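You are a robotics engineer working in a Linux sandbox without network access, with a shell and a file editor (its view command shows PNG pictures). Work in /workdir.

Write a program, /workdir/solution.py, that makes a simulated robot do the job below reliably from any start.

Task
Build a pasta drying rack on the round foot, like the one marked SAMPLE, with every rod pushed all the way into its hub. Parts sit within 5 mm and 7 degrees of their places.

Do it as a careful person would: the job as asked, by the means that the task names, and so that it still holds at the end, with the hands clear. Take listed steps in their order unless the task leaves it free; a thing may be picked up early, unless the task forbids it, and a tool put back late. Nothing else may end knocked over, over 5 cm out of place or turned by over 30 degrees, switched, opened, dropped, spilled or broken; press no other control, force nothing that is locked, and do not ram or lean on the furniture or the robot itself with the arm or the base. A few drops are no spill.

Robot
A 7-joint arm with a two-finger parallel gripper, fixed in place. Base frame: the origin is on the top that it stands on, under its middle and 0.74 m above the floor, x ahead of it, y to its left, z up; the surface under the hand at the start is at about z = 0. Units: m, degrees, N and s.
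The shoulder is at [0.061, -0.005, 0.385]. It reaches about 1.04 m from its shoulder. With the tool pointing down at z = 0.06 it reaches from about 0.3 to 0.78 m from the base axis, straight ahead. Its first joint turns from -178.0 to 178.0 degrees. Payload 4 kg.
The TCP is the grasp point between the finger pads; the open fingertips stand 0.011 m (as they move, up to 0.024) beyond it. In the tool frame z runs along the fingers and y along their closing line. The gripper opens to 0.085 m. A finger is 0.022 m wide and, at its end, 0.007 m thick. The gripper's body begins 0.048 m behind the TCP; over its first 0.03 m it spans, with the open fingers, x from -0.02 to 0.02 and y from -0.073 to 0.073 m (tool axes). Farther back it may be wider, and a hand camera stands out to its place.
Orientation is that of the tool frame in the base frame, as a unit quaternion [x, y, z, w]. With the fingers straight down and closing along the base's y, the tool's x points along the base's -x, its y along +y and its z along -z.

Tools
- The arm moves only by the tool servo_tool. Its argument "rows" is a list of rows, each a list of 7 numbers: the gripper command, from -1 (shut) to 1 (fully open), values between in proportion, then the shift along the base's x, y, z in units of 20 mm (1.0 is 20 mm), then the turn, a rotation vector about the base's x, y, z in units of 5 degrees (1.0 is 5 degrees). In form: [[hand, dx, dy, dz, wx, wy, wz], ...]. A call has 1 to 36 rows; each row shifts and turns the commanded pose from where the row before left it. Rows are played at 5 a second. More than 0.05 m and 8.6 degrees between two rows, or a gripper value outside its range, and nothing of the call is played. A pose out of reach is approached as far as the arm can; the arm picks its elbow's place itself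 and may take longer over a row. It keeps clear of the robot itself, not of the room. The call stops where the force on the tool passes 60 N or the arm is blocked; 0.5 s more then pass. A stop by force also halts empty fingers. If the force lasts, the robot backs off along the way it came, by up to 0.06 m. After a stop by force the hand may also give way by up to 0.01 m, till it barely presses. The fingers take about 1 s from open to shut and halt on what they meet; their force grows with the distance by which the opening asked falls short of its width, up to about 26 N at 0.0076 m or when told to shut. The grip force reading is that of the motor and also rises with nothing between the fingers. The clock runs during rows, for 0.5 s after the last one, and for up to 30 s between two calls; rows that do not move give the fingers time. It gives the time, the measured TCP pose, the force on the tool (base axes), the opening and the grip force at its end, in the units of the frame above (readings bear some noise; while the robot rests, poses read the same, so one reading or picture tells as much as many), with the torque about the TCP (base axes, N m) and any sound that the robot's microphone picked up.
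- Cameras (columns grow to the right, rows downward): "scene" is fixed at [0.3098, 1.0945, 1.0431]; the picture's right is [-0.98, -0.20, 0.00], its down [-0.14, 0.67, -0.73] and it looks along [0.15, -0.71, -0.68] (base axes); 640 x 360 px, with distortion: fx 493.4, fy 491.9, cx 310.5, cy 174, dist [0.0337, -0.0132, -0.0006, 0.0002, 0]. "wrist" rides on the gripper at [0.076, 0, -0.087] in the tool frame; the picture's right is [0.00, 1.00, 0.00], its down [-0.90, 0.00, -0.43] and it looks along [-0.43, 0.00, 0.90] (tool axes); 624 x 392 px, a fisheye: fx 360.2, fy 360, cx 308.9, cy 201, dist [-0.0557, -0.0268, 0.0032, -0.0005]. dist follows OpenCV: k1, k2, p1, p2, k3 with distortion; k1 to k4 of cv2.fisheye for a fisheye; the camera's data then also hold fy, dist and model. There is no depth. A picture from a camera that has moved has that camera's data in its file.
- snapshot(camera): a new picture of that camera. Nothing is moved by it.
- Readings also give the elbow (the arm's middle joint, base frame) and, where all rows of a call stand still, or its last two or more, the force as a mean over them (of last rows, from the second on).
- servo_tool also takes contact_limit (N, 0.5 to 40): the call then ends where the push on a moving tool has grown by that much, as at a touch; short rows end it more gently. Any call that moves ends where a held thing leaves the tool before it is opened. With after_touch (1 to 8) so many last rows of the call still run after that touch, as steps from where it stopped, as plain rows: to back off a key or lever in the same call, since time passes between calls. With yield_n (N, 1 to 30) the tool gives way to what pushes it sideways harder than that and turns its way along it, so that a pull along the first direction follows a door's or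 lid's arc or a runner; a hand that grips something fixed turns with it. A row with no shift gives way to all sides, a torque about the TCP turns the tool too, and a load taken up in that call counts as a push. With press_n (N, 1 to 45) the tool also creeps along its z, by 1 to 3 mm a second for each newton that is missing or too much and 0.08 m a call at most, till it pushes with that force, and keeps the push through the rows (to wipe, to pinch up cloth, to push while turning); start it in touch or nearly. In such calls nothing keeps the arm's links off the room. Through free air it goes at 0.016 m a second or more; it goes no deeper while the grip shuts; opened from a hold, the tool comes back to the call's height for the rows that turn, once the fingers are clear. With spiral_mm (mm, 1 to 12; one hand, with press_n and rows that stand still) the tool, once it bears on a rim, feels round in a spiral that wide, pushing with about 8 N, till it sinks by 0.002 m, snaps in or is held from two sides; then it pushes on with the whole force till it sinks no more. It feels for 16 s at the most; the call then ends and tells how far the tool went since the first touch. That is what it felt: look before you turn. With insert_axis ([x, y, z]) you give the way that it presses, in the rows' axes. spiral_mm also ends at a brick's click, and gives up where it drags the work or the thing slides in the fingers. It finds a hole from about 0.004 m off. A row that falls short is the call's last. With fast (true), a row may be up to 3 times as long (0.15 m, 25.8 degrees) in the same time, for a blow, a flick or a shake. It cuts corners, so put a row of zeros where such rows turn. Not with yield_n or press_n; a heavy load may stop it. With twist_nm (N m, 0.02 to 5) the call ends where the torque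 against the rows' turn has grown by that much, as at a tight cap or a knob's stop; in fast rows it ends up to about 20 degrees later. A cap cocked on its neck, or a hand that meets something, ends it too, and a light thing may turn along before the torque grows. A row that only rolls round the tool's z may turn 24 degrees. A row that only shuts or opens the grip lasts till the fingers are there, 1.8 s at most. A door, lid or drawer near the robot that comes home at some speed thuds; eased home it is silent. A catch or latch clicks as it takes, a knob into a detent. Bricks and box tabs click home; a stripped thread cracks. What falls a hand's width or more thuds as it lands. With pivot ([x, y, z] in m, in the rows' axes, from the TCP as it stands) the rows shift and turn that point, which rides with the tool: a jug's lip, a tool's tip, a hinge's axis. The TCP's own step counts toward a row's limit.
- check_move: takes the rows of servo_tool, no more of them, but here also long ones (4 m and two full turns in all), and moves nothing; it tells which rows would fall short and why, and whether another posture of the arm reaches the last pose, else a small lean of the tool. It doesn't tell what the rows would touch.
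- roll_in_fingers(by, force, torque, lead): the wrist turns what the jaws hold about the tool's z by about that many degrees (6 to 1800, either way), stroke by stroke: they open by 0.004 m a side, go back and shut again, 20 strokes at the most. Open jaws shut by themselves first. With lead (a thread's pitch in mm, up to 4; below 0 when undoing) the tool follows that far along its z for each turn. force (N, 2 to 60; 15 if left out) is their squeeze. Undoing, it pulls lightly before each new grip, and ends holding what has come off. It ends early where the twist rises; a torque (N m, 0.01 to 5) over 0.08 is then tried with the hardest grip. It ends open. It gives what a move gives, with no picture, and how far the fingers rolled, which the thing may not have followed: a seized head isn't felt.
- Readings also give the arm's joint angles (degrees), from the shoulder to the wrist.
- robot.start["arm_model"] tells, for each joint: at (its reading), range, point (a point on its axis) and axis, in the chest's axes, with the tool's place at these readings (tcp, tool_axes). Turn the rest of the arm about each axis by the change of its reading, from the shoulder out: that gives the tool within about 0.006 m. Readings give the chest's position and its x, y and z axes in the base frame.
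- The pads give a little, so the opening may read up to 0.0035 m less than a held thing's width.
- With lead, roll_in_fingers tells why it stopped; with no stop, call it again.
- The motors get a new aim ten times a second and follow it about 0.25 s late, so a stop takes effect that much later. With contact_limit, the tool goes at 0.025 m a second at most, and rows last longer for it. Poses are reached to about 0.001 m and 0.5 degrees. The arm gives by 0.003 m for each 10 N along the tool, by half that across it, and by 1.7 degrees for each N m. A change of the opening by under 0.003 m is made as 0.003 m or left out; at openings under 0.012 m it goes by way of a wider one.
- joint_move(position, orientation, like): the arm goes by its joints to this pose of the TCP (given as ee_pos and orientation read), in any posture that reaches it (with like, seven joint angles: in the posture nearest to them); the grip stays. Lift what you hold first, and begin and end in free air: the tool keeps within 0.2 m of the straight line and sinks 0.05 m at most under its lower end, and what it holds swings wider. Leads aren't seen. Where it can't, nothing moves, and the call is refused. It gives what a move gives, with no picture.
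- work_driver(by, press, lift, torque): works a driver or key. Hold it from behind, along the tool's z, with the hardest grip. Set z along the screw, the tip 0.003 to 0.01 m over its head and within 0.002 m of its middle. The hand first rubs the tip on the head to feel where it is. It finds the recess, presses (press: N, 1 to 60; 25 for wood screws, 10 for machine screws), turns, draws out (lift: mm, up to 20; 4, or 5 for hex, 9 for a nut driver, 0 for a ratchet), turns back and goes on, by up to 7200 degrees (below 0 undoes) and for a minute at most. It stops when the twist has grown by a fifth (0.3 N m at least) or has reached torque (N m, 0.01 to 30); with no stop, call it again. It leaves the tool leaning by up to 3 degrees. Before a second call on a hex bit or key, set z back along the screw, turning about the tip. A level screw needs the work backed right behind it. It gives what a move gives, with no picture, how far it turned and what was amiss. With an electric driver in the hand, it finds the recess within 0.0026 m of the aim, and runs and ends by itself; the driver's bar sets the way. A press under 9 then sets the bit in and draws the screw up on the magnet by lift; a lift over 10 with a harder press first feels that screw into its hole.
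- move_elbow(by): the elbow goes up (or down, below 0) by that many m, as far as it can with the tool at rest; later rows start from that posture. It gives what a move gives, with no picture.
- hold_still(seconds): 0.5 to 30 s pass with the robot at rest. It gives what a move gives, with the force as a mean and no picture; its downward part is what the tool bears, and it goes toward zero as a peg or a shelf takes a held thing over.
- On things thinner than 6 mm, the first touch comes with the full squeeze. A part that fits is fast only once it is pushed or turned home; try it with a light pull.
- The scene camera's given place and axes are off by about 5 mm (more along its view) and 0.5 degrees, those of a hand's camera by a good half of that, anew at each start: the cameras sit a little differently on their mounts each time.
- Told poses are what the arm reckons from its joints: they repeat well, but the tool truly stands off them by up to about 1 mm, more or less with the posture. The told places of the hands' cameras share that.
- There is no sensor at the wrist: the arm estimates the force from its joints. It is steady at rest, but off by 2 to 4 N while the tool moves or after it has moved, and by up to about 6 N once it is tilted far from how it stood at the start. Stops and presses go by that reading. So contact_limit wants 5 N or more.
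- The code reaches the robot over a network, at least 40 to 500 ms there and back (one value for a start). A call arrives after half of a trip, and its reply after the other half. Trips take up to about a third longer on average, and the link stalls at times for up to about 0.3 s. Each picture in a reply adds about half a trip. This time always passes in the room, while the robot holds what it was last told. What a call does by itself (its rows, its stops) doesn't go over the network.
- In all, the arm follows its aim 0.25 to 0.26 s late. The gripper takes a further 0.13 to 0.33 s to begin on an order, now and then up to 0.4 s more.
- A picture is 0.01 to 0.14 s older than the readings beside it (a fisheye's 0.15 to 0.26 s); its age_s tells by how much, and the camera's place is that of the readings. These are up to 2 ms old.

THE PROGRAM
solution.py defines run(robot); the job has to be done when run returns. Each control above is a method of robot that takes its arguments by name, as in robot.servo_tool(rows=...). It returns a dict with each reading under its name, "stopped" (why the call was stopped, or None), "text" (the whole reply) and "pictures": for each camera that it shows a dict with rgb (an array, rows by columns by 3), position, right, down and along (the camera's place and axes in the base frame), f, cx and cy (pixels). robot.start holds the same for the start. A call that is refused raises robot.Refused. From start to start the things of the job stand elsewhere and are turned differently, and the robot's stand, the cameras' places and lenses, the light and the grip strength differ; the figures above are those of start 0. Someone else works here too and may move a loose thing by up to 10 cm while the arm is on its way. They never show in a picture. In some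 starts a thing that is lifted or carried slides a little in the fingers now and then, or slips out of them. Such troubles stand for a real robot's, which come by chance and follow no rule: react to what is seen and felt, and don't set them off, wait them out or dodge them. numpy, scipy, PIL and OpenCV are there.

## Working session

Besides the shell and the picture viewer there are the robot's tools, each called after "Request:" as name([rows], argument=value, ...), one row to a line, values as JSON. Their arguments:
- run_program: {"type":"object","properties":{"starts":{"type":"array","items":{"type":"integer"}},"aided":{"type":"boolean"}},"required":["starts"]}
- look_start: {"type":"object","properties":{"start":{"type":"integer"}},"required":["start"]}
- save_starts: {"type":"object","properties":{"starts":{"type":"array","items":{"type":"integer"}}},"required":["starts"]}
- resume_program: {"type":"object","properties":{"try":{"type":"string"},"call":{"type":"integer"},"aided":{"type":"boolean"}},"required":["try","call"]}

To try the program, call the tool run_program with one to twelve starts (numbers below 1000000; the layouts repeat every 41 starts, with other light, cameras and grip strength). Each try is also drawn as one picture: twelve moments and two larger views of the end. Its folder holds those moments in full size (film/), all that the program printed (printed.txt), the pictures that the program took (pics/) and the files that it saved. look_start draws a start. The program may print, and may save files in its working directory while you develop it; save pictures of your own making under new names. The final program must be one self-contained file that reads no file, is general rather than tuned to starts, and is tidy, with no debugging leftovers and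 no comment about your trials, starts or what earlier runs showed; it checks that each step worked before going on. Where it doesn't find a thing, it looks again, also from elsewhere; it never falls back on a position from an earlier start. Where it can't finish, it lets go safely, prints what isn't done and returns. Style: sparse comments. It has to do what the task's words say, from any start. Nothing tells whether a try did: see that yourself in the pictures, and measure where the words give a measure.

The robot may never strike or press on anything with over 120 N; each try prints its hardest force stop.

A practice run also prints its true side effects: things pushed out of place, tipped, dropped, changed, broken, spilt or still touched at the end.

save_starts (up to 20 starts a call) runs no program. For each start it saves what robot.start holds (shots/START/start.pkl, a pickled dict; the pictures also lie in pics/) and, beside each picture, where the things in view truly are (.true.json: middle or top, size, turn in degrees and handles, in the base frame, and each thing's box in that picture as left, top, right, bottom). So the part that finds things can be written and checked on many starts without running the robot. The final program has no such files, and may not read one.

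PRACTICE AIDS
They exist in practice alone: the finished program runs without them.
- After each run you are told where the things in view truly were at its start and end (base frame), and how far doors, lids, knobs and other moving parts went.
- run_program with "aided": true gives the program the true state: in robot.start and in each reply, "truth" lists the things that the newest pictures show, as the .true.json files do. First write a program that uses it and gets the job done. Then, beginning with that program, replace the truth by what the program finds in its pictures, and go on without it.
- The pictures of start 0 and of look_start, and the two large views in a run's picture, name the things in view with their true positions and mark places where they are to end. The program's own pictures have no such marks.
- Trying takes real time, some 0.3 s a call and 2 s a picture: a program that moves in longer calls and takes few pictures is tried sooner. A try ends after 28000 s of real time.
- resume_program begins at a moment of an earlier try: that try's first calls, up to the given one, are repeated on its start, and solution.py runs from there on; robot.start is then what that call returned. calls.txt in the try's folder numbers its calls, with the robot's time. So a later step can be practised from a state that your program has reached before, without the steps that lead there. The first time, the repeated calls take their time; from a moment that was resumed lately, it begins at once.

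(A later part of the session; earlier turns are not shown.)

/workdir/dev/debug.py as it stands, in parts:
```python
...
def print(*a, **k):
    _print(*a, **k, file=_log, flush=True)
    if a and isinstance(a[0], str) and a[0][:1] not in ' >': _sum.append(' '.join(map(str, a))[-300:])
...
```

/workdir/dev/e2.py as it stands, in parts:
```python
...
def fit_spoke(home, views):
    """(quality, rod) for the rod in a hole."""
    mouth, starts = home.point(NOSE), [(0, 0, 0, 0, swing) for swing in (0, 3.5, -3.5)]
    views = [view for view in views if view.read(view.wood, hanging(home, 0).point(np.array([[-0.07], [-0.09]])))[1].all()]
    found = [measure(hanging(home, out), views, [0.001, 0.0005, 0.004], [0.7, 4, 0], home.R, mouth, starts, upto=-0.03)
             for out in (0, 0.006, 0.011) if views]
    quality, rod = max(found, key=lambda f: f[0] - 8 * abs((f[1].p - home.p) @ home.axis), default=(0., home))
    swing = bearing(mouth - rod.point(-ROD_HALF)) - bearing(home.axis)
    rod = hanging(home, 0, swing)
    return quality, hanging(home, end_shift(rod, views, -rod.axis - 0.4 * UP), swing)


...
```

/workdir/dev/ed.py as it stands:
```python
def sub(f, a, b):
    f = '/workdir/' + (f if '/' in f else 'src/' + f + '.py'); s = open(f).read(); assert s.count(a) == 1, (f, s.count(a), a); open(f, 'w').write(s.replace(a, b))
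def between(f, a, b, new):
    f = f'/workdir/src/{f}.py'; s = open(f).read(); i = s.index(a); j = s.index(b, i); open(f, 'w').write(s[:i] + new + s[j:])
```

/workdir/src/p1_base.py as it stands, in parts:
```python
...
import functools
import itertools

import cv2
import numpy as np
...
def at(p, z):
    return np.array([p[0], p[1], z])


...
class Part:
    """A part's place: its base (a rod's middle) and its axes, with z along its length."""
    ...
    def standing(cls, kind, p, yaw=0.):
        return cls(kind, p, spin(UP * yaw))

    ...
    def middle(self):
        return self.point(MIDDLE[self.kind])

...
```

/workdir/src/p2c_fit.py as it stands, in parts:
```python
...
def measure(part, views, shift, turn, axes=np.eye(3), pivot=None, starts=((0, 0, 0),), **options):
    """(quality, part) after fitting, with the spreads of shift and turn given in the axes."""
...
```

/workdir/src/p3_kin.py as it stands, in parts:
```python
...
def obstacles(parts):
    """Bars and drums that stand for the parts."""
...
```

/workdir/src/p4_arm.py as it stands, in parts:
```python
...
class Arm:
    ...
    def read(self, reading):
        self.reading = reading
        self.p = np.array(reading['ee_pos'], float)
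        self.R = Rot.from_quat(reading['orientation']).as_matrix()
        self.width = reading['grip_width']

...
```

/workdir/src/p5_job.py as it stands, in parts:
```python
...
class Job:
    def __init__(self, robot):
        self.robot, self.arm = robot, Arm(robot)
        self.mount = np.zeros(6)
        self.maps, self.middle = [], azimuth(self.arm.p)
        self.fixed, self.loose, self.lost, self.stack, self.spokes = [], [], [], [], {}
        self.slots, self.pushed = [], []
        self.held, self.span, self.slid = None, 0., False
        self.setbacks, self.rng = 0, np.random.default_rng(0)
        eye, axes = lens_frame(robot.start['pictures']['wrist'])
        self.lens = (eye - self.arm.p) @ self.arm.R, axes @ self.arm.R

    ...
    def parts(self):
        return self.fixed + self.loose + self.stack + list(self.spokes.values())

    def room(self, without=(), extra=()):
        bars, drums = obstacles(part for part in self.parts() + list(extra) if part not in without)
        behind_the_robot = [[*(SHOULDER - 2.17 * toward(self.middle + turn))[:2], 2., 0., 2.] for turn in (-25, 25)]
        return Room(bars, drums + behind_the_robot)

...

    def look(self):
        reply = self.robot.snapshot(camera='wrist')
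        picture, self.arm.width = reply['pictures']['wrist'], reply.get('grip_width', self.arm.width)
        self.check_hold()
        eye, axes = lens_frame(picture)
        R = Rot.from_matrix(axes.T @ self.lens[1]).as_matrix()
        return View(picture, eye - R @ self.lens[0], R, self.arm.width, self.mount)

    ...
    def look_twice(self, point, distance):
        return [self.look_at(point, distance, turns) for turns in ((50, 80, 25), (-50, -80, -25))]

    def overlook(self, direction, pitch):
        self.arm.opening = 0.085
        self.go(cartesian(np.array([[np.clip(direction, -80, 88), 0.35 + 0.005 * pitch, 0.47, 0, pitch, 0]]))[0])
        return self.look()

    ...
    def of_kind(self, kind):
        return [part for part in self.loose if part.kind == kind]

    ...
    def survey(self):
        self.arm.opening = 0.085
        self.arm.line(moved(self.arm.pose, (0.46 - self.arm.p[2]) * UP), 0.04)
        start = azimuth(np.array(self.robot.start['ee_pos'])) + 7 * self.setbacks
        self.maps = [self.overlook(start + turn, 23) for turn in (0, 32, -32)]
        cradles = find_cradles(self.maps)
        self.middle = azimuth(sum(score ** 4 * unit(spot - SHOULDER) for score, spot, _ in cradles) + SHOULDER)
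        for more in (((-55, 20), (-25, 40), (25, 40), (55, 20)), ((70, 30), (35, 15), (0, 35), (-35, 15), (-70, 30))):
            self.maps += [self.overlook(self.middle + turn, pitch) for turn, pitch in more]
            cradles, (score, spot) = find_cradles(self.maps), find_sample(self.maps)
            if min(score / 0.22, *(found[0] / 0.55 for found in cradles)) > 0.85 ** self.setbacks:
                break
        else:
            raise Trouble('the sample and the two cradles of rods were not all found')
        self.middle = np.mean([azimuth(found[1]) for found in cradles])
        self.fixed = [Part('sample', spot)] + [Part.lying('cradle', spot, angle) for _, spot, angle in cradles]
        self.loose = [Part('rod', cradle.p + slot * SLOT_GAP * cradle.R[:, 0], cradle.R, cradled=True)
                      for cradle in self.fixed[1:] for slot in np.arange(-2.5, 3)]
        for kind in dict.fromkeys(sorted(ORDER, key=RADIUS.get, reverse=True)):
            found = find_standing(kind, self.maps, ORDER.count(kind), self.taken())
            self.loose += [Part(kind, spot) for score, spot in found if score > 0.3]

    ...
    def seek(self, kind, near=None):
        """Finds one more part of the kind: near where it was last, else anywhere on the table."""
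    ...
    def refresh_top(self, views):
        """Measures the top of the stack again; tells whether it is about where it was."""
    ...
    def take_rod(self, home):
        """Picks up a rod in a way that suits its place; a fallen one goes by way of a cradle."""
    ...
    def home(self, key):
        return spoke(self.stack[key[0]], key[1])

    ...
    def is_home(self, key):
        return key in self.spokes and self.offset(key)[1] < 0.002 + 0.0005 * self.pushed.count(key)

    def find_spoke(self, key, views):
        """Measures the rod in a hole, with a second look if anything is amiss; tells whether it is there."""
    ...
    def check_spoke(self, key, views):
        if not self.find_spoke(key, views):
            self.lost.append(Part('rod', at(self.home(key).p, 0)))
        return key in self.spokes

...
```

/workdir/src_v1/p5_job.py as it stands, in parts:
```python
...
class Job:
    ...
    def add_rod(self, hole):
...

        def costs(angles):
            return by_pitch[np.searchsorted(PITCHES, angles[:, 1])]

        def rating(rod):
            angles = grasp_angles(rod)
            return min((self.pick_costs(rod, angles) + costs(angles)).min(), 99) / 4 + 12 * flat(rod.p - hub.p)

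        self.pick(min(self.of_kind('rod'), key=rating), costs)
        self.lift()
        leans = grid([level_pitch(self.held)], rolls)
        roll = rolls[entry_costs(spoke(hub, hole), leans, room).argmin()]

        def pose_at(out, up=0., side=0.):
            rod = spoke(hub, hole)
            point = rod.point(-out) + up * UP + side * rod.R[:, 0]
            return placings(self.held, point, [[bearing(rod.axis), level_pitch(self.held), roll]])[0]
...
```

```bash
cd /workdir && sed -n 451,900p src/p5_job.py; cat dev/build.sh dev/debug.py dev/ed.py
```

```text
                spots = self.free_spots(part, 0.04)
                spots = spots[flat(spots - foot.p) > 0.27][:60:2]
                if len(spots):
                    self.shift(part, min(spots, key=lambda spot: cost_at(spot) + 5 * flat(spot - part.p)))

    # ------------------------------------------------------------ stacking

    def seat_choice(self, part, angles, seat, extra=()):
        headings = seat.yaw + PEG_TURN.get(part.kind, 0) + np.arange(4) * 90
        slanted = np.abs(angles[:, 1]) > (23 if part.kind == 'knob' else 31)
        return self.place_costs(part, angles, seat.p, headings, self.room([part], extra)) + AWKWARD * slanted

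    def refresh_top(self, views):
        """Measures the top of the stack again; tells whether it is about where it was."""
        top = self.stack[-1]
        starts = [(0, 0, 0), (0.006, 0, 0), (-0.006, 0, 0), (0, 0.006, 0), (0, -0.006, 0)]
        quality, found = measure(top, views, [0.004, 0.004, 0], [0, 0, 0], starts=starts)
        if quality < (0.58 if top.kind == 'hub' else 0.45):
            return False
        self.rack_moved(found.p)
        return True

    def rack_moved(self, top_place, turn=0.):
        pivot, R = self.stack[-1].p, spin(UP * turn)
        for part in self.stack + list(self.spokes.values()):
            part.p, part.R = top_place + R @ (part.p - pivot), R @ part.R

    def sight(self, pose):
        """Measures the held part and the top of the stack in one picture."""
        self.go(pose)
        view = self.look()
        if not self.feel(view):
            raise Trouble(f'the {self.held.kind} is not seen properly in the fingers')
        if not self.refresh_top([view]):
            raise Trouble('the rack is not where it was')

    def fetch(self, part, costs):
        """Picks a part up and lifts it; one that is awkward to take is first moved to a better place."""
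        angles = grasp_angles(part)
        if (self.pick_costs(part, angles) + costs(part, angles)).min() > AWKWARD:
            part = self.shift(part, self.parking(part))
        self.pick(part, lambda angles: costs(part, angles))
        self.lift()

    def add_part(self, kind):
        arm, below = self.arm, self.stack[-1]
        part = min(self.of_kind(kind) or [self.seek(kind)], key=lambda part: flat(part.p - below.p))
        for _ in range(3):
            if not part.upright:
                part = self.shift(part, self.parking(part))
        if not part.upright:
            raise Trouble(f'the {kind} could not be stood up')
        self.fetch(part, lambda part, angles: self.seat_choice(part, angles, seat_on(below, kind)))
        seat = seat_on(below, kind)
        headings = seat.yaw + PEG_TURN.get(kind, 0) + np.arange(4) * 90
        poses = placings(self.held, seat.p, grid(headings, [level_pitch(self.held)], [0]))
        cost = self.seat_costs(poses, self.room(), self.span)
        if np.isinf(cost.min()):
            raise Trouble(f'the {kind} sits badly in the fingers')
        pose = poses[cost.argmin()]
        sights = np.array([moved(pose, 0.045 * UP - back * toward(pose[3])) for back in (0.05, 0.04, 0.025)])
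        for offset in ((0, 0), (0, 0), (0.0025, 0), (-0.0025, 0), (0, 0.0025), (0, -0.0025)):
            self.sight(sights[np.argmin(posture(sights)[2].clip(0.85))])
            if self.find_socket(seat_on(below, kind).p + spin(UP * pose[3])[:, :2] @ offset, pose[3]):
                break
        else:
            raise Trouble(f'the {kind} did not go onto its peg')
        self.straighten()
        part = self.let_go()
        if not self.find_seated(part):
            self.lost.append(part)
        if self.stack[-1] is below:
            raise Trouble(f'the {kind} does not sit on its peg')

    def find_socket(self, point, heading):
        """Tries the held part on the peg at several turns, and pushes it home at the one where it sinks most."""
        arm = self.arm

        def pose_at(turn):
            return placings(self.held, point, [[heading + turn, level_pitch(self.held), 0]])[0]

        def rise():
            self.line(np.r_[arm.pose[:2], max(arm.pose[2], pose_at(0)[2] + 0.019), arm.pose[3:]])

        def peck(turn):
            pose = pose_at(turn)
            rise()
            self.line(np.r_[pose[:2], arm.pose[2], pose[3:]], 0.015)
            self.line(moved(pose, 0.018 * UP), 0.012, rest=1)
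            self.line(moved(pose, -0.002 * UP), 0.0015, rest=1, contact_limit=13)
            return arm.p[2] - pose[2]

        heights = {}
        for turn in range(-44, 47, 4) if self.held.kind == 'knob' else (0, 4, -4, 8, -8):
            heights[turn] = peck(turn)
            if heights[turn] < 0.0105:
                break
        best = min(heights, key=heights.get)
        height = heights[best] if best == turn else peck(best)
        if 0.002 < height < max(0.0105, np.median(list(heights.values())) - 0.0015):
            self.line(moved(pose_at(best), -0.01 * UP), 0.0015, rest=1, contact_limit=32)
            self.feel(self.look())
        if self.carried().p[2] < point[2] + 0.008:
            return True
        rise()
        return False

    def straighten(self):
        """With the newest part still held, takes the lean out of the stack."""
        lean = at(self.stack[0].p - self.carried().p, 0)
        lean *= np.clip(flat(lean) - 0.001, 0, 0.005) / (flat(lean) + 1e-9)
        self.line(placings(self.held, self.carried().p + lean + 0.0005 * UP, [self.arm.pose[3:]])[0], 0.002, rest=1)

    def find_seated(self, part):
        """Tells whether the part is on top of the stack; one that cannot be pressed home there counts as loose."""
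        seat = seat_on(self.stack[-1], part.kind)
        for press in range(3):
            starts = [(0, 0, z) for z in (0, 0.007, PEG_H)] + [(x, y, PEG_H) for x, y in grid(*[[-0.004, 0.004]] * 2)]
            quality, found = measure(Part(part.kind, at(part.p, seat.p[2])), [self.look()], [0.001, 0.001, 0.004], [0, 0, 0], starts=starts)
            height = found.p[2] - seat.p[2]
            if quality < (0.55 if part.kind == 'post' else 0.62):
                return False
            if height > 0.009 or press == 2 or height < 0.0025 and (press or part.kind != 'knob'):
                break
            self.press_down(found)
        if height > 0.0045:
            self.loose.append(found)
        else:
            yaw = seat.yaw + wrap(part.yaw - seat.yaw, 90) / 2 * (part.kind != 'knob')
            self.stack.append(Part.standing(part.kind, at(part.p, seat.p[2]), yaw))
        return True

    def press_down(self, part):
        """Presses on a part's top with the shut fingers, and comes back."""
        arm, back = self.arm, self.arm.pose
        top = part.point(HEIGHT[part.kind] + PEG_H * (part.kind in PEG_TURN))
        poses = backed(poses_at(top, grid([back[3]], PITCHES, [0])), tip_depth(0))
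        pose = poses[np.argmin(self.seat_costs(poses, self.room(), 0.) + 4 * lean_cost(poses))]
        arm.grip(0.006)
        self.line(moved(pose, 0.03 * UP))
        self.line(moved(pose, 0.008 * UP), 0.01)
        self.line(moved(pose, -0.025 * UP), 0.0015, rest=1, contact_limit=40)
        self.line(moved(pose, 0.03 * UP), 0.01)
        arm.opening = 0.07
        self.line(back, rest=4)

    # ------------------------------------------------------------ the rods

    def take_rod(self, home):
        """Picks up a rod in a way that suits its place; a fallen one goes by way of a cradle."""
        by_pitch = entry_costs(home, grid(PITCHES, ROLLS), self.room()).reshape(len(PITCHES), -1).min(1)

        def costs(_, angles):
            return by_pitch[np.searchsorted(PITCHES, angles[:, 1])]

        def rating(rod):
            angles = grasp_angles(rod)
            cost = min((self.pick_costs(rod, angles) + costs(rod, angles)).min(), 99)
            return cost / 4 + 12 * flat(rod.p - self.stack[0].p) - 30 * (not rod.cradled and self.setbacks < 4) + 3 * self.variety(1)[0]

        rod = min(self.of_kind('rod') or [self.seek('rod')], key=rating)
        if not rod.cradled:
            self.pick(rod, lambda angles: np.abs(angles[:, 1] - 7.5) / 10)
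            self.lift()
            rod = self.put_away()
        self.fetch(rod, costs)

    def rod_pose(self, key, angles, out, up=0., side=0., dip=0.):
        """The pose, turned about as the angles say, that holds the rod in line with its hole and that far out."""
        home, R = self.home(key), frames(np.r_[0, 0, 0, angles])
        R = spin(np.degrees(np.cross(R @ self.held.axis, home.axis - np.radians(dip) * UP))) @ R
        return placings(Part('rod', self.held.point(NOSE)), home.point(NOSE - out) + up * UP + side * home.R[:, 0], [angles_of(R)])[0]

    def add_rod(self, key):
        hub, home = self.stack[key[0]], self.home(key)
        self.take_rod(home)
        cost = entry_costs(home, grid([level_pitch(self.held)], ROLLS), self.room())
        if np.isinf(cost.min()):
            raise Trouble('the rod sits badly in the fingers')
        pose_at = functools.partial(self.rod_pose, key, [bearing(home.axis), level_pitch(self.held), ROLLS[cost.argmin()]])
        for side in (0, 0, 0.002, -0.002):
            self.sight(pose_at(*SIGHT))
            if self.slid and self.setbacks % 3 < 2:
                raise Trouble('the rod slid in the fingers')
            gap = self.push_home(hub, pose_at) if self.enter_hole(hub, pose_at, side) else np.inf
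            if gap < 0.009 or not self.draw_out(hub, pose_at):
                break
        else:
            raise Trouble('a rod did not go into its hole')
        self.line(pose_at(np.clip(gap - 0.001, -0.0005, 0.012), dip=-1.5), 0.002, rest=1)
        self.let_go()
        view = self.look()
        self.refresh_top([view])
        if gap < 0.0018 and fit_spoke(self.home(key), [view])[0] > 0.5:
            self.spokes[key] = self.home(key)
        elif not self.check_spoke(key, []):
            raise Trouble('a rod did not stay in its hole')

    def enter_hole(self, hub, pose_at, side):
        """Leans the rod's tip on the hub under the hole and slides it up till the hub slips over it."""
        self.line(pose_at(0.034, SIGHT[1] - 0.01))
        self.line(pose_at(0.028, -0.003, side), 0.015, rest=2)
        way = [(out, -3) for out in (24, 20, 17, 15)] + [(15, up) for up in np.arange(-2.5, 3.1, 0.5)] + [(14, 1.5), (13, 0)]
        self.trace([pose_at(out / 1000, up / 1000, side) for out, up in way])
        return self.tip_gap(hub) < 0.0165

    def rock(self, pose_at, start, end, up, swing, dip=1.):
        """Moves the rod along its hole, rocking it up and down so that it does not bind."""
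        outs = np.r_[np.linspace(start, end, 13), np.full(4, end)]
        self.trace([pose_at(out, up + swing * np.sin(np.pi / 4 * k), dip=dip) for k, out in enumerate(outs)])

    def push_home(self, hub, pose_at):
        """Pushes the rod to the end of its hole; returns the gap that is left."""
        start, end = 0.013, -0.002
        for up, swing in ROCKING:
            self.rock(pose_at, start, end, up, swing)
            start, end, gap = 0.004, -0.003, self.tip_gap(hub)
            if gap < 0.0018:
                break
        return gap

    def draw_out(self, hub, pose_at):
        """Draws the rod out of its hole, and lifts it only if the hub has stayed behind; tells whether it has."""
        for up, swing in ROCKING[1:]:
            self.line(pose_at(0.013), 0.002)
            self.rock(pose_at, 0.013, 0.026, up, swing, 0.)
            if self.tip_gap(hub, 0.6) > 0.02:
                self.line(pose_at(0.04), 0.005)
                return self.line(pose_at(0.04, SIGHT[1] - 0.01))
        return False

    def tip_gap(self, hub, needed=0.3):
        """How far the held rod's tip is from the end of its hole, going by where the hub is seen."""
        view = self.look()
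        rod = self.held.carried_to(view.p, view.R)
        axes = Part.lying('rod', rod.p, bearing(rod.axis)).R
        gap = (hub.p - rod.point(ROD_HALF)) @ axes[:, 2] - HOLE_END
        starts = [(0, 0, z) for z in sorted(np.arange(0, 0.022, 0.003) - gap, key=abs)] + [(x, 0, 0.004) for x in (-0.003, 0.003)]
        quality, found = measure(hub, [view], [0.005, 0, 0.01], [0, 0, 0], axes, starts=starts)
        return gap + (found.p - hub.p) @ axes[:, 2] if quality > needed else np.inf

    def home(self, key):
        return spoke(self.stack[key[0]], key[1])

    def offset(self, key):
        """How far a rod in its hole has swung sideways at its outer end, and how far it stands out."""
        home = self.home(key)
        side, _, along = (self.spokes[key].point(-ROD_HALF) - home.point(-ROD_HALF)) @ home.R
        return side, -along

    def is_home(self, key):
        return key in self.spokes and self.offset(key)[1] < 0.002 + 0.0005 * self.pushed.count(key)

    def find_spoke(self, key, views):
        """Measures the rod in a hole, with a second look if anything is amiss; tells whether it is there."""
        for last in (False, True):
            quality, rod = fit_spoke(self.home(key), views)
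            self.spokes[key] = rod if quality > 0.5 else self.home(key)
            if quality > 0.5 and (last or self.is_home(key)):
                return True
            if not last:
                views = self.look_twice(at(self.home(key).p, self.stack[-1].middle[2]), 0.16)
                self.refresh_top(views)
        del self.spokes[key]
        return False

    def check_spoke(self, key, views):
        if not self.find_spoke(key, views):
            self.lost.append(Part('rod', at(self.home(key).p, 0)))
        return key in self.spokes

    def straddle(self, key, side, travel=0.):
        """Puts the open fingers around the outer end of a rod, that far to the side of its line."""
        rod, home = self.spokes[key], self.home(key)
        end = at(home.point(0.012 - self.offset(key)[1] - ROD_HALF), rod.point(0.012 - ROD_HALF)[2]) + side * home.R[:, 0]
        poses = backed(poses_at(end, grid(bearing(home.axis) + [0, 180], range(-60, 61, 10), ROLLS)), 0.014)
        room, balls, self.arm.opening = self.room([rod]), hand_balls(0.05), 0.05
        cost = np.max([room.cost(p, balls) for p in (moved(poses, travel * (home.axis + UP)), backed(poses, 0.02), backed(poses, 0.04))], 0)
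        cost += (poses[:, 5] / 20) ** 2 + lean_cost(poses) / 4
        self.line(poses[self.go_to_best(backed(poses, 0.04), cost, 'the end of a rod is out of reach')], 0.012, rest=2)

    def unstraddle(self):
        self.held = None
        self.arm.grip(0.03)
        self.line(backed(self.arm.pose, 0.04), 0.012)

    def align(self, key, overshoot):
        """Brings a rod in line by all but shutting the fingers on its outer end."""
        self.straddle(key, -overshoot * np.sign(self.offset(key)[0]))
        self.arm.grip(0.014)
        self.unstraddle()

    def push_in(self, key):
        """Takes a rod that stands out of its hole by the outer end, lifts it level and pushes it home."""
        arm, out = self.arm, self.offset(key)[1]
        self.straddle(key, 0., out + 0.005)
        if abs(arm.grip(0) - BODY_WIDTH['rod']) > 0.0025:
            raise Trouble('the fingers missed the end of a rod')
        self.held, self.span = hanging(self.home(key), out).seen_from(arm.p, arm.R), BODY_WIDTH['rod']
        pose_at = functools.partial(self.rod_pose, key, arm.pose[3:])
        self.line(pose_at(out), 0.002)
        self.rock(pose_at, out, -0.003, 0., 0., 0.)
        self.line(pose_at(-0.001, dip=-2.), 0.002, rest=1)
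        self.unstraddle()
        self.pushed.append(key)
        if not (self.check_spoke(key, []) and self.is_home(key)):
            raise Trouble('a rod did not go all the way in')

    # ------------------------------------------------------------ checking and recovering

    def check_rack(self):
        """Looks whether the rack stands where it did, with all its rods in."""
        foot, top = self.stack[0], self.stack[-1]
        views = self.look_twice(top.point(HEIGHT[top.kind]), 0.18)
        if not self.refresh_top(views):
            places = find_standing('foot', views, 3, self.taken(foot), (foot.p, 0.13))
            quality, found = max((fit_standing(top.kind, views, at(spot, top.p[2])) for _, spot in places),
                                 key=lambda f: f[0], default=(0, None))
            if quality < 0.45:
                raise Trouble('the rack was not found again')
            self.rack_moved(found.p, wrap(found.yaw - top.yaw, 90) * (top.kind != 'knob'))
        for key in list(self.spokes):
            self.check_spoke(key, views)

    def on_rack(self, part):
        """Looks whether a part that was lost at the rack has stayed where it was to go."""
        level, hole = (self.pending() or [(0, None)])[0]
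        if part.kind == 'rod':
            if hole is not None and np.linalg.norm(part.p - self.home((level, hole)).p) < 0.025:
                return self.find_spoke((level, hole), [])
        elif level and part.kind == ORDER[level] and hole is None and flat(part.p - self.stack[-1].p) < 0.06:
            seat = seat_on(self.stack[-1], part.kind)
            self.look_at(seat.point(HEIGHT[part.kind]), 0.12)
            return self.find_seated(seat)
        return False

    def free_hand(self):
        arm = self.arm
        self.look()
        if self.held:
            self.put_away()
        else:
            arm.grip(min(gape(self.span), 0.085))
            if self.room().check(arm.pose[None], self.hand())[0][0] < 0.02:
                self.line(backed(arm.pose, 0.05), 0.012)

    def recover(self):
        self.free_hand()
        self.lost = [part for part in self.lost if not self.on_rack(part)]
        if self.stack:
            self.check_rack()
        while self.lost:
            part = self.lost.pop()
            self.seek(part.kind, part.middle)

    def attempt(self, step):
        for self.setbacks in range(8):
            try:
                if self.setbacks:
                    self.recover()
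                return step()
            except (Trouble, self.robot.Refused) as trouble:
                print(f'Setback: {trouble}.')
        raise Trouble('too many setbacks')

    def pending(self):
        """What is left to do, in order, as (level, hole); without a hole it is the level's own part."""
        steps = [(level, hole) for level, kind in enumerate(ORDER) for hole in (None, 0, 2, 1, 3)[:5 if kind == 'hub' else 1]]
        return [(level, hole) for level, hole in steps if (level >= len(self.stack) if hole is None else not self.is_home((level, hole)))]

    def advance(self):
        for level, hole in self.pending()[:1]:
            if hole is None:
                self.add_part(ORDER[level])
            elif (level, hole) in self.spokes:
                self.push_in((level, hole))
            else:
                self.add_rod((level, hole))

    def finish(self):
        self.check_rack()
        for overshoot in (0.0015, 0.003):
            askew = [key for key in self.spokes if abs(self.offset(key)[0]) > 0.004]
            if self.pending() or not askew:
                return
            for key in askew:
                with contextlib.suppress(NoWay):
                    self.align(key, overshoot)
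            self.check_rack()

    def build(self):
        for step in (self.survey, self.take_stock, self.place_foot, self.clear_site):
            self.attempt(step)
        for _ in range(40):
            if not self.pending():
                self.attempt(self.finish)
            if not self.pending():
                return
            self.attempt(self.advance)


def run(robot):
    job = Job(robot)
    try:
        job.build()
    except Trouble as trouble:
        print(f'Giving up: {trouble}.')
        with contextlib.suppress(Trouble, robot.Refused):
            job.free_hand()
    left = [ORDER[level] if hole is None else f'a rod of hub {level - 1}' for level, hole in job.pending()]
    print(f'Not in place: {", ".join(left)}.' if left else 'The rack is built.')
cd /workdir; export LC_ALL=C; cat src/p1_base.py src/p2_cam.py src/p2b_find.py src/p2c_fit.py src/p3_kin.py src/p4_arm.py src/p5_job.py > solution.py
[ "$1" = final ] || cat dev/debug.py $2 >> solution.py
python -c "import ast;ast.parse(open('solution.py').read())"; wc -l solution.py


import pickle, time, traceback
np.set_printoptions(precision=4, suppress=True, linewidth=200)
_n = [0]; _J = [None]
_print = print; _log = open('log.txt', 'w'); _sum = []
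def print(*a, **k):
    _print(*a, **k, file=_log, flush=True)
    if a and isinstance(a[0], str) and a[0][:1] not in ' >': _sum.append(' '.join(map(str, a))[-300:])
def _fmt(a):
    if isinstance(a, Part): return f'{a.kind}{(a.p*1e3).round(1)}y{(bearing(a.axis) if a.kind=="rod" else a.yaw):.1f}' + (f' ax{a.axis.round(3)}' if abs(a.axis[1]) < 1e-2 and abs(a.axis[2]) < 0.99999 and abs(a.axis[0])>1e-4 else '')
    if isinstance(a, (float, np.floating)): return f'{a:.4f}'
    if isinstance(a, (list, tuple)): return '[' + ','.join(_fmt(x) for x in a[:3]) + ']'
    if isinstance(a, View): return f'v{getattr(a, "n", "")}'
    if callable(a): return 'f'
    return str(a)
def _wrap(cls, name, pre=False, extra=None):
    f = getattr(cls, name)
    def g(self, *a, **k):
        if pre: print(f'> {name}', *map(_fmt, a), f't={self.arm.reading["time_s"]:.0f}')
        r = f(self, *a, **k)
        if not pre or extra: print(f'  {name}', *map(_fmt, a), '->', _fmt(r), extra(self) if extra else '')
        return r
    setattr(cls, name, g)
def _look(self, f=Job.look):
    v = f(self); v.n = _n[0]; _n[0] += 1; _J[0] = self
    d = dict(v.lens); d.update(p=v.p, R=v.R, w=v.opening, mount=self.mount, q=self.arm.reading['joint angles'], truth=_T[0],
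        parts=[(g, q.kind, q.p.copy(), q.R.copy()) for g in ('fixed', 'loose', 'stack', 'spokes') for q in (getattr(self, g) if g != 'spokes' else self.spokes.values())], keys=list(self.spokes), cradled=[q.cradled for q in self.loose], span=self.span, slots=[(q.p, q.R) for q in self.slots], middle=self.middle, call=_T[1], held=self.held and (self.held.kind, self.held.p.copy(), self.held.R.copy()))
    pickle.dump(d, open(f'v{v.n}.pkl', 'wb')); return v
Job.look = _look
_T = [None, 0]
_quiet = [0]
def _hush(name):
    f = globals()[name]
    def g(*a, **k):
        _quiet[0] += 1
        try: r = f(*a, **k)
        finally: _quiet[0] -= 1
        print(f'    {name}', *map(_fmt, a), '->', _fmt(r), (r[1].axis.round(2), ((r[1].p - a[0].p) @ a[0].axis * -1e3).round(1) if name == 'fit_spoke' else '') if r[1] else '')
        return r
    globals()[name] = g
_hush('fit_spoke'); _hush('fit_fallen')
def _measure(part, views, *a, f=measure, **k):
    q, p = f(part, views, *a, **k)
    if not k.get('peg') and not _quiet[0]: print(f'      m {_fmt(views)} q{q:.2f} {_fmt(p)} d{((p.p-part.p)*1e3).round(1)}' + (' tilt %.1f' % np.degrees(np.arccos(np.clip(p.axis @ part.axis, -1, 1)))))
    return q, p
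measure = _measure
def _play(self, poses, rest=0, f=Arm.play, **o):
    r = f(self, poses, rest, **o)
    if not r or o: print('    play', r, str(self.reading['stopped'])[:50], 'miss', ((self.p - poses[-1][:3]) * 1e3).round(1), 'pose', poses[-1][3:].round(1), 'F', self.reading['force'], '' if r else self.reading['joint angles'])
    return r
Arm.play = _play
for _m in ('survey', 'take_stock', 'place_foot', 'clear_site', 'add_part', 'add_rod', 'shift', 'seek', 'recover', 'check_rack', 'identify', 'press_down', 'on_rack', 'straighten', 'align', 'push_in', 'draw_out', 'put_away'):
    if hasattr(Job, _m): _wrap(Job, _m, True)
_wrap(Job, 'tip_gap')
_wrap(Job, 'pick', False, lambda s: f'w={s.arm.width} pose={s.arm.pose.round(3)} q={s.arm.reading["joint angles"]} {_fmt(s.held)}')
_wrap(Job, 'feel', False, lambda s: f'{_fmt(s.held)} lp={level_pitch(s.held):.1f}')
_wrap(Job, 'let_go', False, lambda s: f'pose={s.arm.pose.round(3)} q={s.arm.reading["joint angles"]}')
class _Spy:
    def __init__(s, r): s.r = r
    def __getattr__(s, n):
        a = getattr(s.r, n)
        if n not in ('snapshot', 'servo_tool', 'move_elbow', 'joint_move'): return a
        def g(**k):
            o = a(**k); _T[1] += 1
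            if n == 'move_elbow': print('    elbow', round(k['by'], 3), _J[0] and _J[0].arm.reading['joint angles'][:3], o['joint angles'][:3], o['stopped'])
            if n == 'snapshot': _T[0] = o.get('truth')
            return o
        return g
def run(robot, f=run):
    try: f(_Spy(robot))
    except Exception: print(traceback.format_exc()[-900:])
    print('END', _J[0].arm.reading['time_s'], 'pics', _n[0]); _print(' | '.join(_sum).replace('Setback: ', '').replace(' out of the fingers', '')[-900:])
def sub(f, a, b):
    f = '/workdir/' + (f if '/' in f else 'src/' + f + '.py'); s = open(f).read(); assert s.count(a) == 1, (f, s.count(a), a); open(f, 'w').write(s.replace(a, b))
def between(f, a, b, new):
    f = f'/workdir/src/{f}.py'; s = open(f).read(); i = s.index(a); j = s.index(b, i); open(f, 'w').write(s[:i] + new + s[j:])
```

```bash
cd /workdir && cp -r src src_v3 && cat dev/L.py dev/sv.py dev/restore.py dev/x.py dev/judge.py dev/drop.py; ls runs | tail -20; df -h . | tail -1; nproc
```

```text
import glob,pickle,os,sys,time,json
for f in 'p1_base p2_cam p2b_find p2c_fit p3_kin p4_arm p5_job'.split(): exec(compile(open(f'/workdir/src/{f}.py').read(),f,'exec'))
np.set_printoptions(precision=4,suppress=True,linewidth=200)
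def load(f,mount=None):
    d=pickle.load(open(f,'rb')); v=View(d,d['p'],d['R'],d['w'],d.get('mount',np.zeros(6)) if mount is None else mount); v.d=d
    v.parts={g:[Part(*q[1:]) for q in d.get('parts',[]) if q[0]==g] for g in ('fixed','loose','stack','spokes')}
    v.held=d.get('held') and Part(*d['held']); return v
def run_dir(r,s=None): return sorted(glob.glob(f'/workdir/runs/{r:03d}_start{"*" if s is None else s}'))[0]
def lv(r,s,n): return load(f'{run_dir(r,s)}/v{n}.pkl')
DIRS=sorted(d for d in glob.glob('/workdir/runs/01[56]_start*') if os.path.exists(d+'/rod.pkl'))
def tile(ims,cols,out='/workdir/pics/a.png'):
    h=max(i.shape[0] for i in ims);w=max(i.shape[1] for i in ims)
    ims=[np.pad(i if i.ndim==3 else np.dstack([i]*3),((0,h-i.shape[0]),(0,w-i.shape[1]),(0,0))) for i in ims]
    while len(ims)%cols: ims.append(ims[0]*0)
    cv2.imwrite(out,np.vstack([np.hstack(ims[k:k+cols]) for k in range(0,len(ims),cols)]))
def zoom(v,P,half=80,s=4,gamma=1):
    u=v.pixels(np.asarray(P,float)) if len(P)==3 else P; x0,y0=int(u[0]-half),int(u[1]-half)
    M=np.array([[s,0,-x0*s+(s-1)/2],[0,s,-y0*s+(s-1)/2]],float)
    im=cv2.warpAffine((255*(v.rgb[:,:,::-1]/255)**gamma).astype(np.uint8),M,(int(2*half*s),int(2*half*s)),flags=cv2.INTER_CUBIC)
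    def dots(Q,col=(0,0,255),r=1):
        for q in v.pixels(Q)@M[:,:2].T+M[:,2]: cv2.circle(im,tuple((q*16).astype(int).tolist()),int(r*16),col,-1,cv2.LINE_AA,4)
    return im,dots
def overlay(v,parts,c=(312,196),half=196,s=1.3):
    im,dots=zoom(v,c,half,s)
    for q,col in zip(parts,itertools.cycle([(0,0,255),(255,0,0),(255,0,255)])):
        P=q.p+outline(q.kind,(v.eye-q.p)@q.R)[0]@q.R.T
        dots(P[v.sees(P,v.pixels(P))],col,1.2)
    return im
def fixpose(v,v0):
    e,A=lens_frame(v.lens); v.R=A.T@np.array([[0,1,0],[-.9026,0,-.4305],[-.4305,0,.9026]]); v.p=e-v.R@[.076,0,-.0855]; return v
exec(open('dev/L.py').read())
ims=[]
for a in sys.argv[2:]:
    r,s,n=map(int,a.split(':')); v=lv(r,s,n)
    P=([v.held.carried_to(v.p,v.R)] if v.held else [])+v.parts['stack'][-1:]
    if sys.argv[1]=='z': ims.append(overlay(v,P,(312,130),130,2))
    elif sys.argv[1]=='raw': ims.append(v.rgb[:,:,::-1].astype(np.uint8).copy())
    else: ims.append(overlay(v,P+v.parts['loose']+v.parts['spokes'],(312,312),312,1)[:392].copy())
    cv2.putText(ims[-1],a,(5,20),0,.6,(255,255,0),2)
tile(ims,3 if len(ims)!=4 else 2)

def restore(robot, f):
    import os
    j = Job(robot); d = pickle.load(open(f, 'rb')); j.mount = d['mount']; _J[0] = j
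    P = {g: [Part(*q[1:]) for q in d['parts'] if q[0] == g] for g in ('fixed', 'loose', 'stack', 'spokes')}
    j.fixed, j.loose, j.stack = P['fixed'], P['loose'], P['stack']
    j.spokes = dict(zip(d.get('keys', [(l, h) for l in (2, 3, 4) for h in (0, 2, 1, 3)]), P['spokes']))
    for q, c in zip(j.loose, d.get('cradled', [q.kind == 'rod' for q in j.loose])): q.cradled = c
    j.held = d['held'] and Part(*d['held']); j.middle = d.get('middle', azimuth((j.stack or j.of_kind('foot'))[0].p))
    j.slots = [Part('rod', *s, cradled=True) for s in d.get('slots', [])]
    j.span = d.get('span', j.arm.width)
    for i in range(7):
        e = pickle.load(open(os.path.dirname(f) + f'/v{i}.pkl', 'rb')); j.maps.append(View(e, e['p'], e['R'], e['w'], j.mount))
    return j
exec(open('/workdir/dev/restore.py').read())
def _rods(T):
    hubs=[t for t in T if 'hub' in t['name'] and t['centre'][2]>0.15]; out=[]
    for t in T:
        p=np.array(t['centre'])
        if 'rod' in t['name'] and p[2]>0.15 and hubs:
            c=np.array(min(hubs,key=lambda h:abs(h['centre'][2]-p[2]))['centre']); out.append((round((p[2]-.2)/.046),round(bearing(p-c)),f"{(flat(p-c)-0.088)*1e3:+.0f}"))
    return ' '.join(f'{l}/{b}:{o}' for l,b,o in sorted(out))
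def run(robot):
  try:
    f = min(['032_start5/v228', '032_start2/v152', '032_start1/v270'], key=lambda f: np.linalg.norm(pickle.load(open(f'/workdir/runs/{f}.pkl', 'rb'))['p'] - robot.start['ee_pos']))
    j = restore(_Spy(robot), f'/workdir/runs/{f}.pkl'); a = j.arm; hub = j.stack[-1]
    if 'start5' in f:
        held = j.held; base = functools.partial(j.rod_pose, (4, 1), [a.pose[3], level_pitch(held), round(a.pose[5])])
        gaps = []; tg = j.tip_gap; j.tip_gap = lambda h: (gaps.append(tg(h)), gaps[-1])[1]
        for e in (1.6, 2.8, -1.6, 0, -2.8):
            pose_at = lambda out, up=0., side=0., dip=0.: base(out, up + e / 1e3, side, dip - e * .9)
            j.sight(pose_at(*SIGHT)); lp = level_pitch(j.held); j.held = held; gaps.clear()
            if j.enter_hole(hub, pose_at, 0): j.push_home(hub, pose_at)
            gaps.append(0); j.draw_out(hub, pose_at); j.look()
            print(f'e {e} lp {lp:.1f}', (np.array(gaps) * 1e3).round(1), _rods(_T[0]))
    if 'start2' in f:
        j.look(); print(_rods(_T[0]))
        def true_out(key):
            h = j.home(key); t = min([t for t in _T[0] if 'rod' in t['name']], key=lambda t: np.linalg.norm(t['centre'] - h.p)); return max(flat(np.array(t['centre']) - [.535, -.095, 0]) - .088, 0)
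        def move(key, end, swing, dip, up=0):
            out = true_out(key); j.spokes[key] = hanging(j.home(key), out); j.straddle(key, 0., .01); a.grip(0)
            j.held, j.span = hanging(j.home(key), out).seen_from(a.p, a.R), .012
            pose_at = functools.partial(j.rod_pose, key, a.pose[3:])
            j.line(pose_at(out, up, dip=dip), 0.002); j.rock(pose_at, out, end, up, swing, dip); j.look(); mid = _rods(_T[0])[:40]; lean = [t['tilt'] for t in _T[0] if 'post' in t['name']]
            j.line(pose_at(max(end, -.001), dip=-2.), 0.002, rest=1); j.unstraddle(); j.look()
            print(f'{end} {swing} {dip} {up}', mid, lean, '=>', _rods(_T[0])[:40])
        for swing, dip, up in ((0, 1, 0), (0, 0, 0), (.0015, 0, 0), (0, -1, 0), (.003, -.5, 0)):
            move((2, 0), -.003, swing, dip, up)
            if true_out((2, 0)) < .004: move((2, 0), .008, .001, 0)
    if 'start1' in f:
        def jm(dz):
            q = np.array(a.reading['joint angles']); like = [azimuth(a.p), abs(q[1]), 0, q[3], 0, q[5], q[6]]
            try: a.read(robot.joint_move(position=(a.p + dz * UP).tolist(), orientation=Rot.from_matrix(a.R).as_quat().tolist(), like=[float(x) for x in like])); a.settle(); print('ok', q, a.reading['joint angles']); return True
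            except robot.Refused as r: print('no', dz, q, str(r))
        for r in (0.45, 0.38, 0.33):
            j.go(cartesian(np.array([[-30, r, .5, 0, 0, 0]]))[0])
            if jm(0) or jm(0.06): break
  except Exception: print(traceback.format_exc()[-900:])
  _print('\n'.join(_sum))
exec(open('dev/L.py').read())
def judge(T):
    foot=[t for t in T if 'foot' in t['name']]
    if not foot: return 'no foot'
    f=foot[0]; c=np.array(f['centre']); out=[]
    for t in sorted(T,key=lambda t:t['centre'][2]):
        p=np.array(t['centre'])
        if p[2]<0.09: continue
        lev=round((p[2]-0.2)/0.046) if p[2]>0.15 else 0
        dy=wrap(t['yaw']-f['yaw']-30*lev,90)
        if 'rod' in t['name']:
            a=wrap(bearing(p-c)-f['yaw']-30*lev,90)
            out.append(f"r{lev}[{(flat(p-c)-0.088)*1e3:+.0f},{np.radians(a)*88:+.0f},{dy:+.0f}°]")
        else: out.append(f"{t['name'][5:]}[{flat(p-c)*1e3:.0f},{dy:+.0f}°]")
    return ' '.join(out)
if __name__=='__main__':
    for a in sys.argv[1:]:
        r,s,*n=map(int,a.split(':')); n=n[0] if n else len(glob.glob(run_dir(r,s)+'/v*.pkl'))-1
        print(a,judge(pickle.load(open(f'{run_dir(r,s)}/v{n}.pkl','rb'))['truth']))

_rng = [None]; _due = [None]; _count = [0]
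_P = {'rod': 0.2, 'post': 0.5, 'hub': 0.4, 'knob': 0.5, 'foot': 0.3}
def _lift(self, f=Job.lift):
    if _rng[0] is None: _rng[0] = np.random.default_rng(int(self.robot.start['pictures']['wrist']['rgb'].sum()))
    _due[0] = _rng[0].integers(3, 36) if _rng[0].random() < _P[self.held.kind] and self.setbacks < 2 else None
    f(self)
Job.lift = _lift
def _play2(self, poses, rest=0, f=Arm.play, **o):
    if _due[0] is None or not _J[0].held or o: return f(self, poses, rest, **o)
    if _due[0] >= len(poses):
        _due[0] -= len(poses); return f(self, poses, rest, **o)
    k, _due[0], real = _due[0], None, self.robot
    class R:
        def servo_tool(s, rows):
            for r in rows[k:]: r[0] = min((_J[0].span + 0.03) / 0.0425 - 1, 1)
            real.servo_tool(rows=rows[:k + 3] + [[rows[-1][0], 0, 0, 0, 0, 0, 0]] * 2)
            o = real.servo_tool(rows=[[-1, 0, 0, 0, 0, 0, 0]]); o['stopped'] = 'injected'; return o
    print(f' INJECT {_J[0].held.kind} call {_T[1]}'); self.robot = R()
    try: return f(self, poses, rest, **o)
    finally: self.robot = real
Arm.play = _play2
032_start5
032_start9
033_start5
034_start2
035_start1
036_start2
037_start11
037_start12
037_start15
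037_start4
037_start7
037_start8
038_start16
038_start17
038_start19
038_start20
038_start21
038_start22
038_start23
038_start24
/dev/vda        252G  7.2G   74G   9% /
2
```

```bash
cd /workdir && for d in runs/037_* runs/038_*; do echo $d $(grep -c '^> add_rod' $d/log.txt) draw_out=$(grep -c '^> draw_out' $d/log.txt) push_in=$(grep -c '^> push_in' $d/log.txt) align=$(grep -c '^> align' $d/log.txt) $(tail -1 $d/log.txt); grep '^Set' $d/log.txt | sort | uniq -c; done
```

```text
runs/037_start11 17 draw_out=1 push_in=2 align=5 END 1520.2 pics 199
      1 Setback: the fingers met something at the rod.
      1 Setback: the hub slipped out of the fingers.
      2 Setback: the knob is out of reach.
      4 Setback: the rod slid in the fingers.
runs/037_start12 12 draw_out=2 push_in=0 align=8 END 972.7 pics 131
runs/037_start15 12 draw_out=1 push_in=0 align=8 END 994.0 pics 126
runs/037_start4 12 draw_out=2 push_in=0 align=0 END 1765.0 pics 228
      7 Setback: the knob could not be stood up.
      1 Setback: the knob does not sit on its peg.
runs/037_start7 12 draw_out=0 push_in=1 align=10 END 1066.5 pics 143
      1 Setback: the post does not sit on its peg.
runs/037_start8 13 draw_out=2 push_in=0 align=8 END 1059.4 pics 147
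      1 Setback: the rod slid in the fingers.
runs/038_start16 13 draw_out=1 push_in=0 align=8 END 1133.9 pics 138
      1 Setback: the rod slid in the fingers.
runs/038_start17 14 draw_out=0 push_in=0 align=0 END 1564.3 pics 211
      2 Setback: a rod is not where it was.
      1 Setback: the fingers missed the hub.
      6 Setback: the rack was not found again.
runs/038_start19 13 draw_out=0 push_in=0 align=8 END 1257.7 pics 153
      1 Setback: the fingers missed the hub.
      1 Setback: the rod slid in the fingers.
runs/038_start20 0 draw_out=0 push_in=0 align=0 END 446.2 pics 104
      8 Setback: the sample and the two cradles of rods were not all found.
runs/038_start21 14 draw_out=3 push_in=2 align=5 END 1468.4 pics 185
      1 Setback: the fingers missed the foot.
      2 Setback: the rod slid in the fingers.
      1 Setback: the sample and the two cradles of rods were not all found.
runs/038_start22 13 draw_out=4 push_in=0 align=6 END 1306.5 pics 160
      1 Setback: the hub slipped out of the fingers.
      1 Setback: the rod slid in the fingers.
runs/038_start23 17 draw_out=3 push_in=2 align=9 END 1840.1 pics 211
      1 Setback: a rod did not go all the way in.
      2 Setback: the hub slipped out of the fingers.
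      1 Setback: the rack is not where it was.
      4 Setback: the rod slid in the fingers.
runs/038_start24 0 draw_out=0 push_in=0 align=0 END 285.4 pics 82
      8 Setback: the pictures of the foot do not agree.
```

```bash
cd /workdir && cat > dev/entries.py <<'EOF'
import sys,glob,re
for d in sorted(sum([glob.glob(f'runs/{int(a):03d}_start*') for a in sys.argv[1:]],[])):
    cur=None; out=[]
    for l in open(d+'/log.txt'):
        if l.startswith('> add_rod'): cur=[l.split()[2]]; out.append(cur)
        elif l.startswith('> add_part') or l.startswith('> recover'): cur=None
        elif cur is not None:
            if l.startswith('  tip_gap'): cur.append('%.0f'%(float(l.split('->')[1])*1e3))
            elif l.startswith('> draw_out'): cur.append('D')
            elif l.startswith('  feel'): cur.append('lp'+l.split('lp=')[1].strip())
            elif l.startswith('  let_go'): cur.append('roll'+re.search(r'pose=\[(.*?)\]',l).group(1).split()[-1])
    print(d, ' | '.join(' '.join(c) for c in out if 'D' in c))
EOF
python dev/entries.py 37 38
```

```text
runs/037_start11 [2,0] lp0.0 lp0.1 19 D 27 lp0.1 15 0 roll0.001
runs/037_start12 [2,2] lp0.0 lp0.0 19 D 24 lp0.1 12 -0 roll0.004 | [4,2] lp-0.1 lp-0.1 19 D 26 lp-0.0 12 0 roll0.002
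runs/037_start15 [2,3] lp0.0 lp0.1 19 D 28 lp0.1 13 0 roll-19.992
runs/037_start4 [3,3] lp-0.1 lp-0.1 19 D 26 lp-0.1 19 D 26 lp-0.0 13 0 roll10.009
runs/037_start7 
runs/037_start8 [2,2] lp-0.2 lp-0.1 19 D 25 lp-0.1 14 0 roll-0.002 | [2,1] lp7.2 lp7.3 19 D 3 25 lp7.3 14 0 roll0.002
runs/038_start16 [2,3] lp7.5 lp7.5 19 D 27 lp7.5 14 0 roll-0.016
runs/038_start17 
runs/038_start19 
runs/038_start20 
runs/038_start21 [2,3] lp7.5 lp7.5 18 D 25 lp7.5 20 D 32 lp7.5 20 D 20 18 19 roll-0.
runs/038_start22 [2,3] lp7.4 lp7.4 18 D 24 lp7.4 19 D 27 lp7.4 13 0 roll0.003 | [3,2] lp-7.5 lp-7.4 18 D 26 lp-7.4 14 0 roll0. | [3,1] lp7.4 lp7.4 19 D 27 lp7.4 13 2 0 roll-0.005
runs/038_start23 [4,1] lp7.4 lp7.4 20 D 26 lp7.3 21 D 28 lp7.3 21 D inf lp7.3
runs/038_start24 
```

```bash
cd /workdir && cat > /tmp/e.py <<'EOF'
exec(open('dev/ed.py').read())
sub('p1_base','import itertools\n','import itertools\nimport time\n')
sub('p5_job',"""    def look(self):
        reply =""","""    def look(self):
        # A picture is older than its readings, so the hand has to be at rest beforehand.
        time.sleep(0.5)
        reply =""")
sub('p5_job',"np.clip(direction, -80, 88)","min(direction, 88)")
sub('p5_job',"""        for more in (((-55, 20), (-25, 40), (25, 40), (55, 20)), ((70, 30), (35, 15), (0, 35), (-35, 15), (-70, 30))):
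""","""        for more in (((-85, 10), (-55, 20), (-25, 40), (25, 40), (55, 20)),
                     ((70, 30), (35, 15), (0, 35), (-35, 15), (-70, 30), (-75, 0), (-105, 15))):
""")
sub('p5_job',"""if min(score / 0.22, *(found[0] / 0.55 for found in cradles)) > 0.85 ** self.setbacks:""",
"""if score > 0.22 * 0.96 ** self.setbacks and min(found[0] for found in cradles) > 0.55 * 0.85 ** self.setbacks:""")
sub('p5_job',"""measure(Part(part.kind, at(part.p, seat.p[2])), [self.look()], [0.001, 0.001, 0.004], [0, 0, 0], starts=starts)""",
"""measure(seat, [self.look()], [0.002, 0.002, 0.004], [0, 0, 0], starts=starts)""")
sub('p5_job',"Part.standing(part.kind, at(part.p, seat.p[2]), yaw))","Part.standing(part.kind, seat.p, yaw))")
sub('p2c_fit',"for swing in (0, 3.5, -3.5)]","for swing in (0, 2.5, -2.5, 5, -5, 7.5, -7.5)]")
between('p5_job',"    def find_spoke(","    def check_spoke(",'''    def find_spoke(self, key, views):
        """Measures the rod in a hole, with more looks if anything is amiss; tells whether it is there."""
        for distance in (0, 0.16, 0.21):
            if distance:
                views = self.look_twice(at(self.home(key).p, self.stack[-1].middle[2]), distance)
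                self.refresh_top(views)
            quality, rod = fit_spoke(self.home(key), views)
            self.spokes[key] = rod if quality > 0.5 else self.home(key)
            if quality > 0.5 and (distance or self.is_home(key)):
                self.unseen.discard(key)
                return True
        del self.spokes[key]
        self.unseen.add(key)
        return False

''')
sub('p5_job',"self.slots, self.pushed = [], []","self.slots, self.pushed, self.unseen = [], [], set()")
sub('p5_job',"""        bars, drums = obstacles(part for part in self.parts() + list(extra) if part not in without)
""","""        extra = list(extra) + [self.home(key) for key in self.unseen]
        bars, drums = obstacles(part for part in self.parts() + extra if part not in without)
""")
sub('p5_job',"""        for key in list(self.spokes):
            self.check_spoke(key, views)
""","""        doubtful = list(self.unseen)
        for key in list(self.spokes):
            self.check_spoke(key, views)
        for key in doubtful:
            self.find_spoke(key, views)
""")
sub('p5_job',"""        hub, home = self.stack[key[0]], self.home(key)
        self.take_rod(home)
""","""        hub, home = self.stack[key[0]], self.home(key)
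        if not self.of_kind('rod'):
            self.seek('rod')
        self.unseen.discard(key)
        self.take_rod(home)
""")
sub('p5_job',"min(self.of_kind('rod') or [self.seek('rod')], key=rating)","min(self.of_kind('rod'), key=rating)")
EOF
python /tmp/e.py; grep -n "fit_fallen" runs/038_start17/log.txt | head -20; grep -n "cradle" -A6 shots/0/pics/*wrist*.true.json | head -60
```

```text
31:    fit_fallen hub [v25,v26] [ 0.3901 -0.152   0.    ] -> [0.8932,hub[355.1 -92.7   0.5]y90.0 ax[ 0.006 -0.01   1.   ]] (array([ 0.01, -0.01,  1.  ]), '')
32:    fit_fallen hub [v27,v28] [ 0.3552 -0.0929  0.    ] -> [0.8700,hub[354.5 -92.9   0.1]y90.0 ax[0.008 0.003 1.   ]] (array([0.01, 0.  , 1.  ]), '')
381:    fit_fallen rod [v143,v144] [-0.0847 -0.5146  0.    ] -> [0.2222,rod[ -31.2 -587.7   19.9]y86.8] (array([0.06, 0.99, 0.1 ]), '')
383:    fit_fallen rod [v145,v146] [0.5066 0.0111 0.    ] -> [0.7959,rod[593.2  70.2  17.7]y119.9] (array([-0.49,  0.86,  0.14]), '')
384:    fit_fallen rod [v147,v148] [0.5932 0.0702 0.    ] -> [0.9016,rod[513.4  16.6   3.1]y118.4] (array([-0.47,  0.88, -0.01]), '')
408:    fit_fallen rod [v155,v156] [0.5134 0.0166 0.    ] -> [0.9474,rod[602.3  50.6  28.9]y117.3] (array([-0.45,  0.88, -0.17]), '')
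409:    fit_fallen rod [v157,v158] [0.6023 0.0506 0.    ] -> [0.9048,rod[525.7  -3.9   5.4]y118.0] (array([-0.47,  0.88, -0.  ]), '')
412:    fit_fallen rod [v159,v160] [ 0.5905 -0.3255  0.    ] -> [0.5000,rod[ 531.2 -264.4    1.3]y144.8] (array([-0.81,  0.58,  0.07]), '')
413:    fit_fallen rod [v161,v162] [ 0.5312 -0.2644  0.    ] -> [0.2857,rod[ 610.4 -217.2   30.8]y91.2] (array([-0.02,  1.  ,  0.04]), '')
415:    fit_fallen rod [v170,v171] [-0.1029 -0.4895  0.    ] -> [0.5417,rod[-203.7 -525.9    4.2]y80.3] (array([0.17, 0.98, 0.04]), '')
418:    fit_fallen rod [v172,v173] [-0.2037 -0.5259  0.    ] -> [0.5401,rod[-196.3 -480.6    3.7]y81.4] (array([ 0.15,  0.99, -0.01]), '')
420:    fit_fallen rod [v174,v175] [ 0.3593 -0.5473  0.    ] -> [0.9630,rod[ 440.1 -613.6   19.6]y54.0] (array([0.59, 0.81, 0.07]), '')
421:    fit_fallen rod [v176,v177] [ 0.4401 -0.6136  0.    ] -> [0.6735,rod[ 435.4 -621.3   17.1]y53.6] (array([0.59, 0.81, 0.01]), '')
424:    fit_fallen rod [v178,v179] [ 0.5464 -0.3353  0.    ] -> [0.3309,rod[ 585.3 -298.9   14.5]y160.0] (array([-0.93,  0.34, -0.12]), '')
426:    fit_fallen rod [v187,v188] [-0.1025 -0.4879  0.    ] -> [0.5528,rod[-202.5 -519.2    4.1]y81.0] (array([0.16, 0.99, 0.  ]), '')
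429:    fit_fallen rod [v189,v190] [-0.2025 -0.5192  0.    ] -> [0.6275,rod[-195.  -474.4    5.5]y81.0] (array([0.16, 0.99, 0.  ]), '')
```

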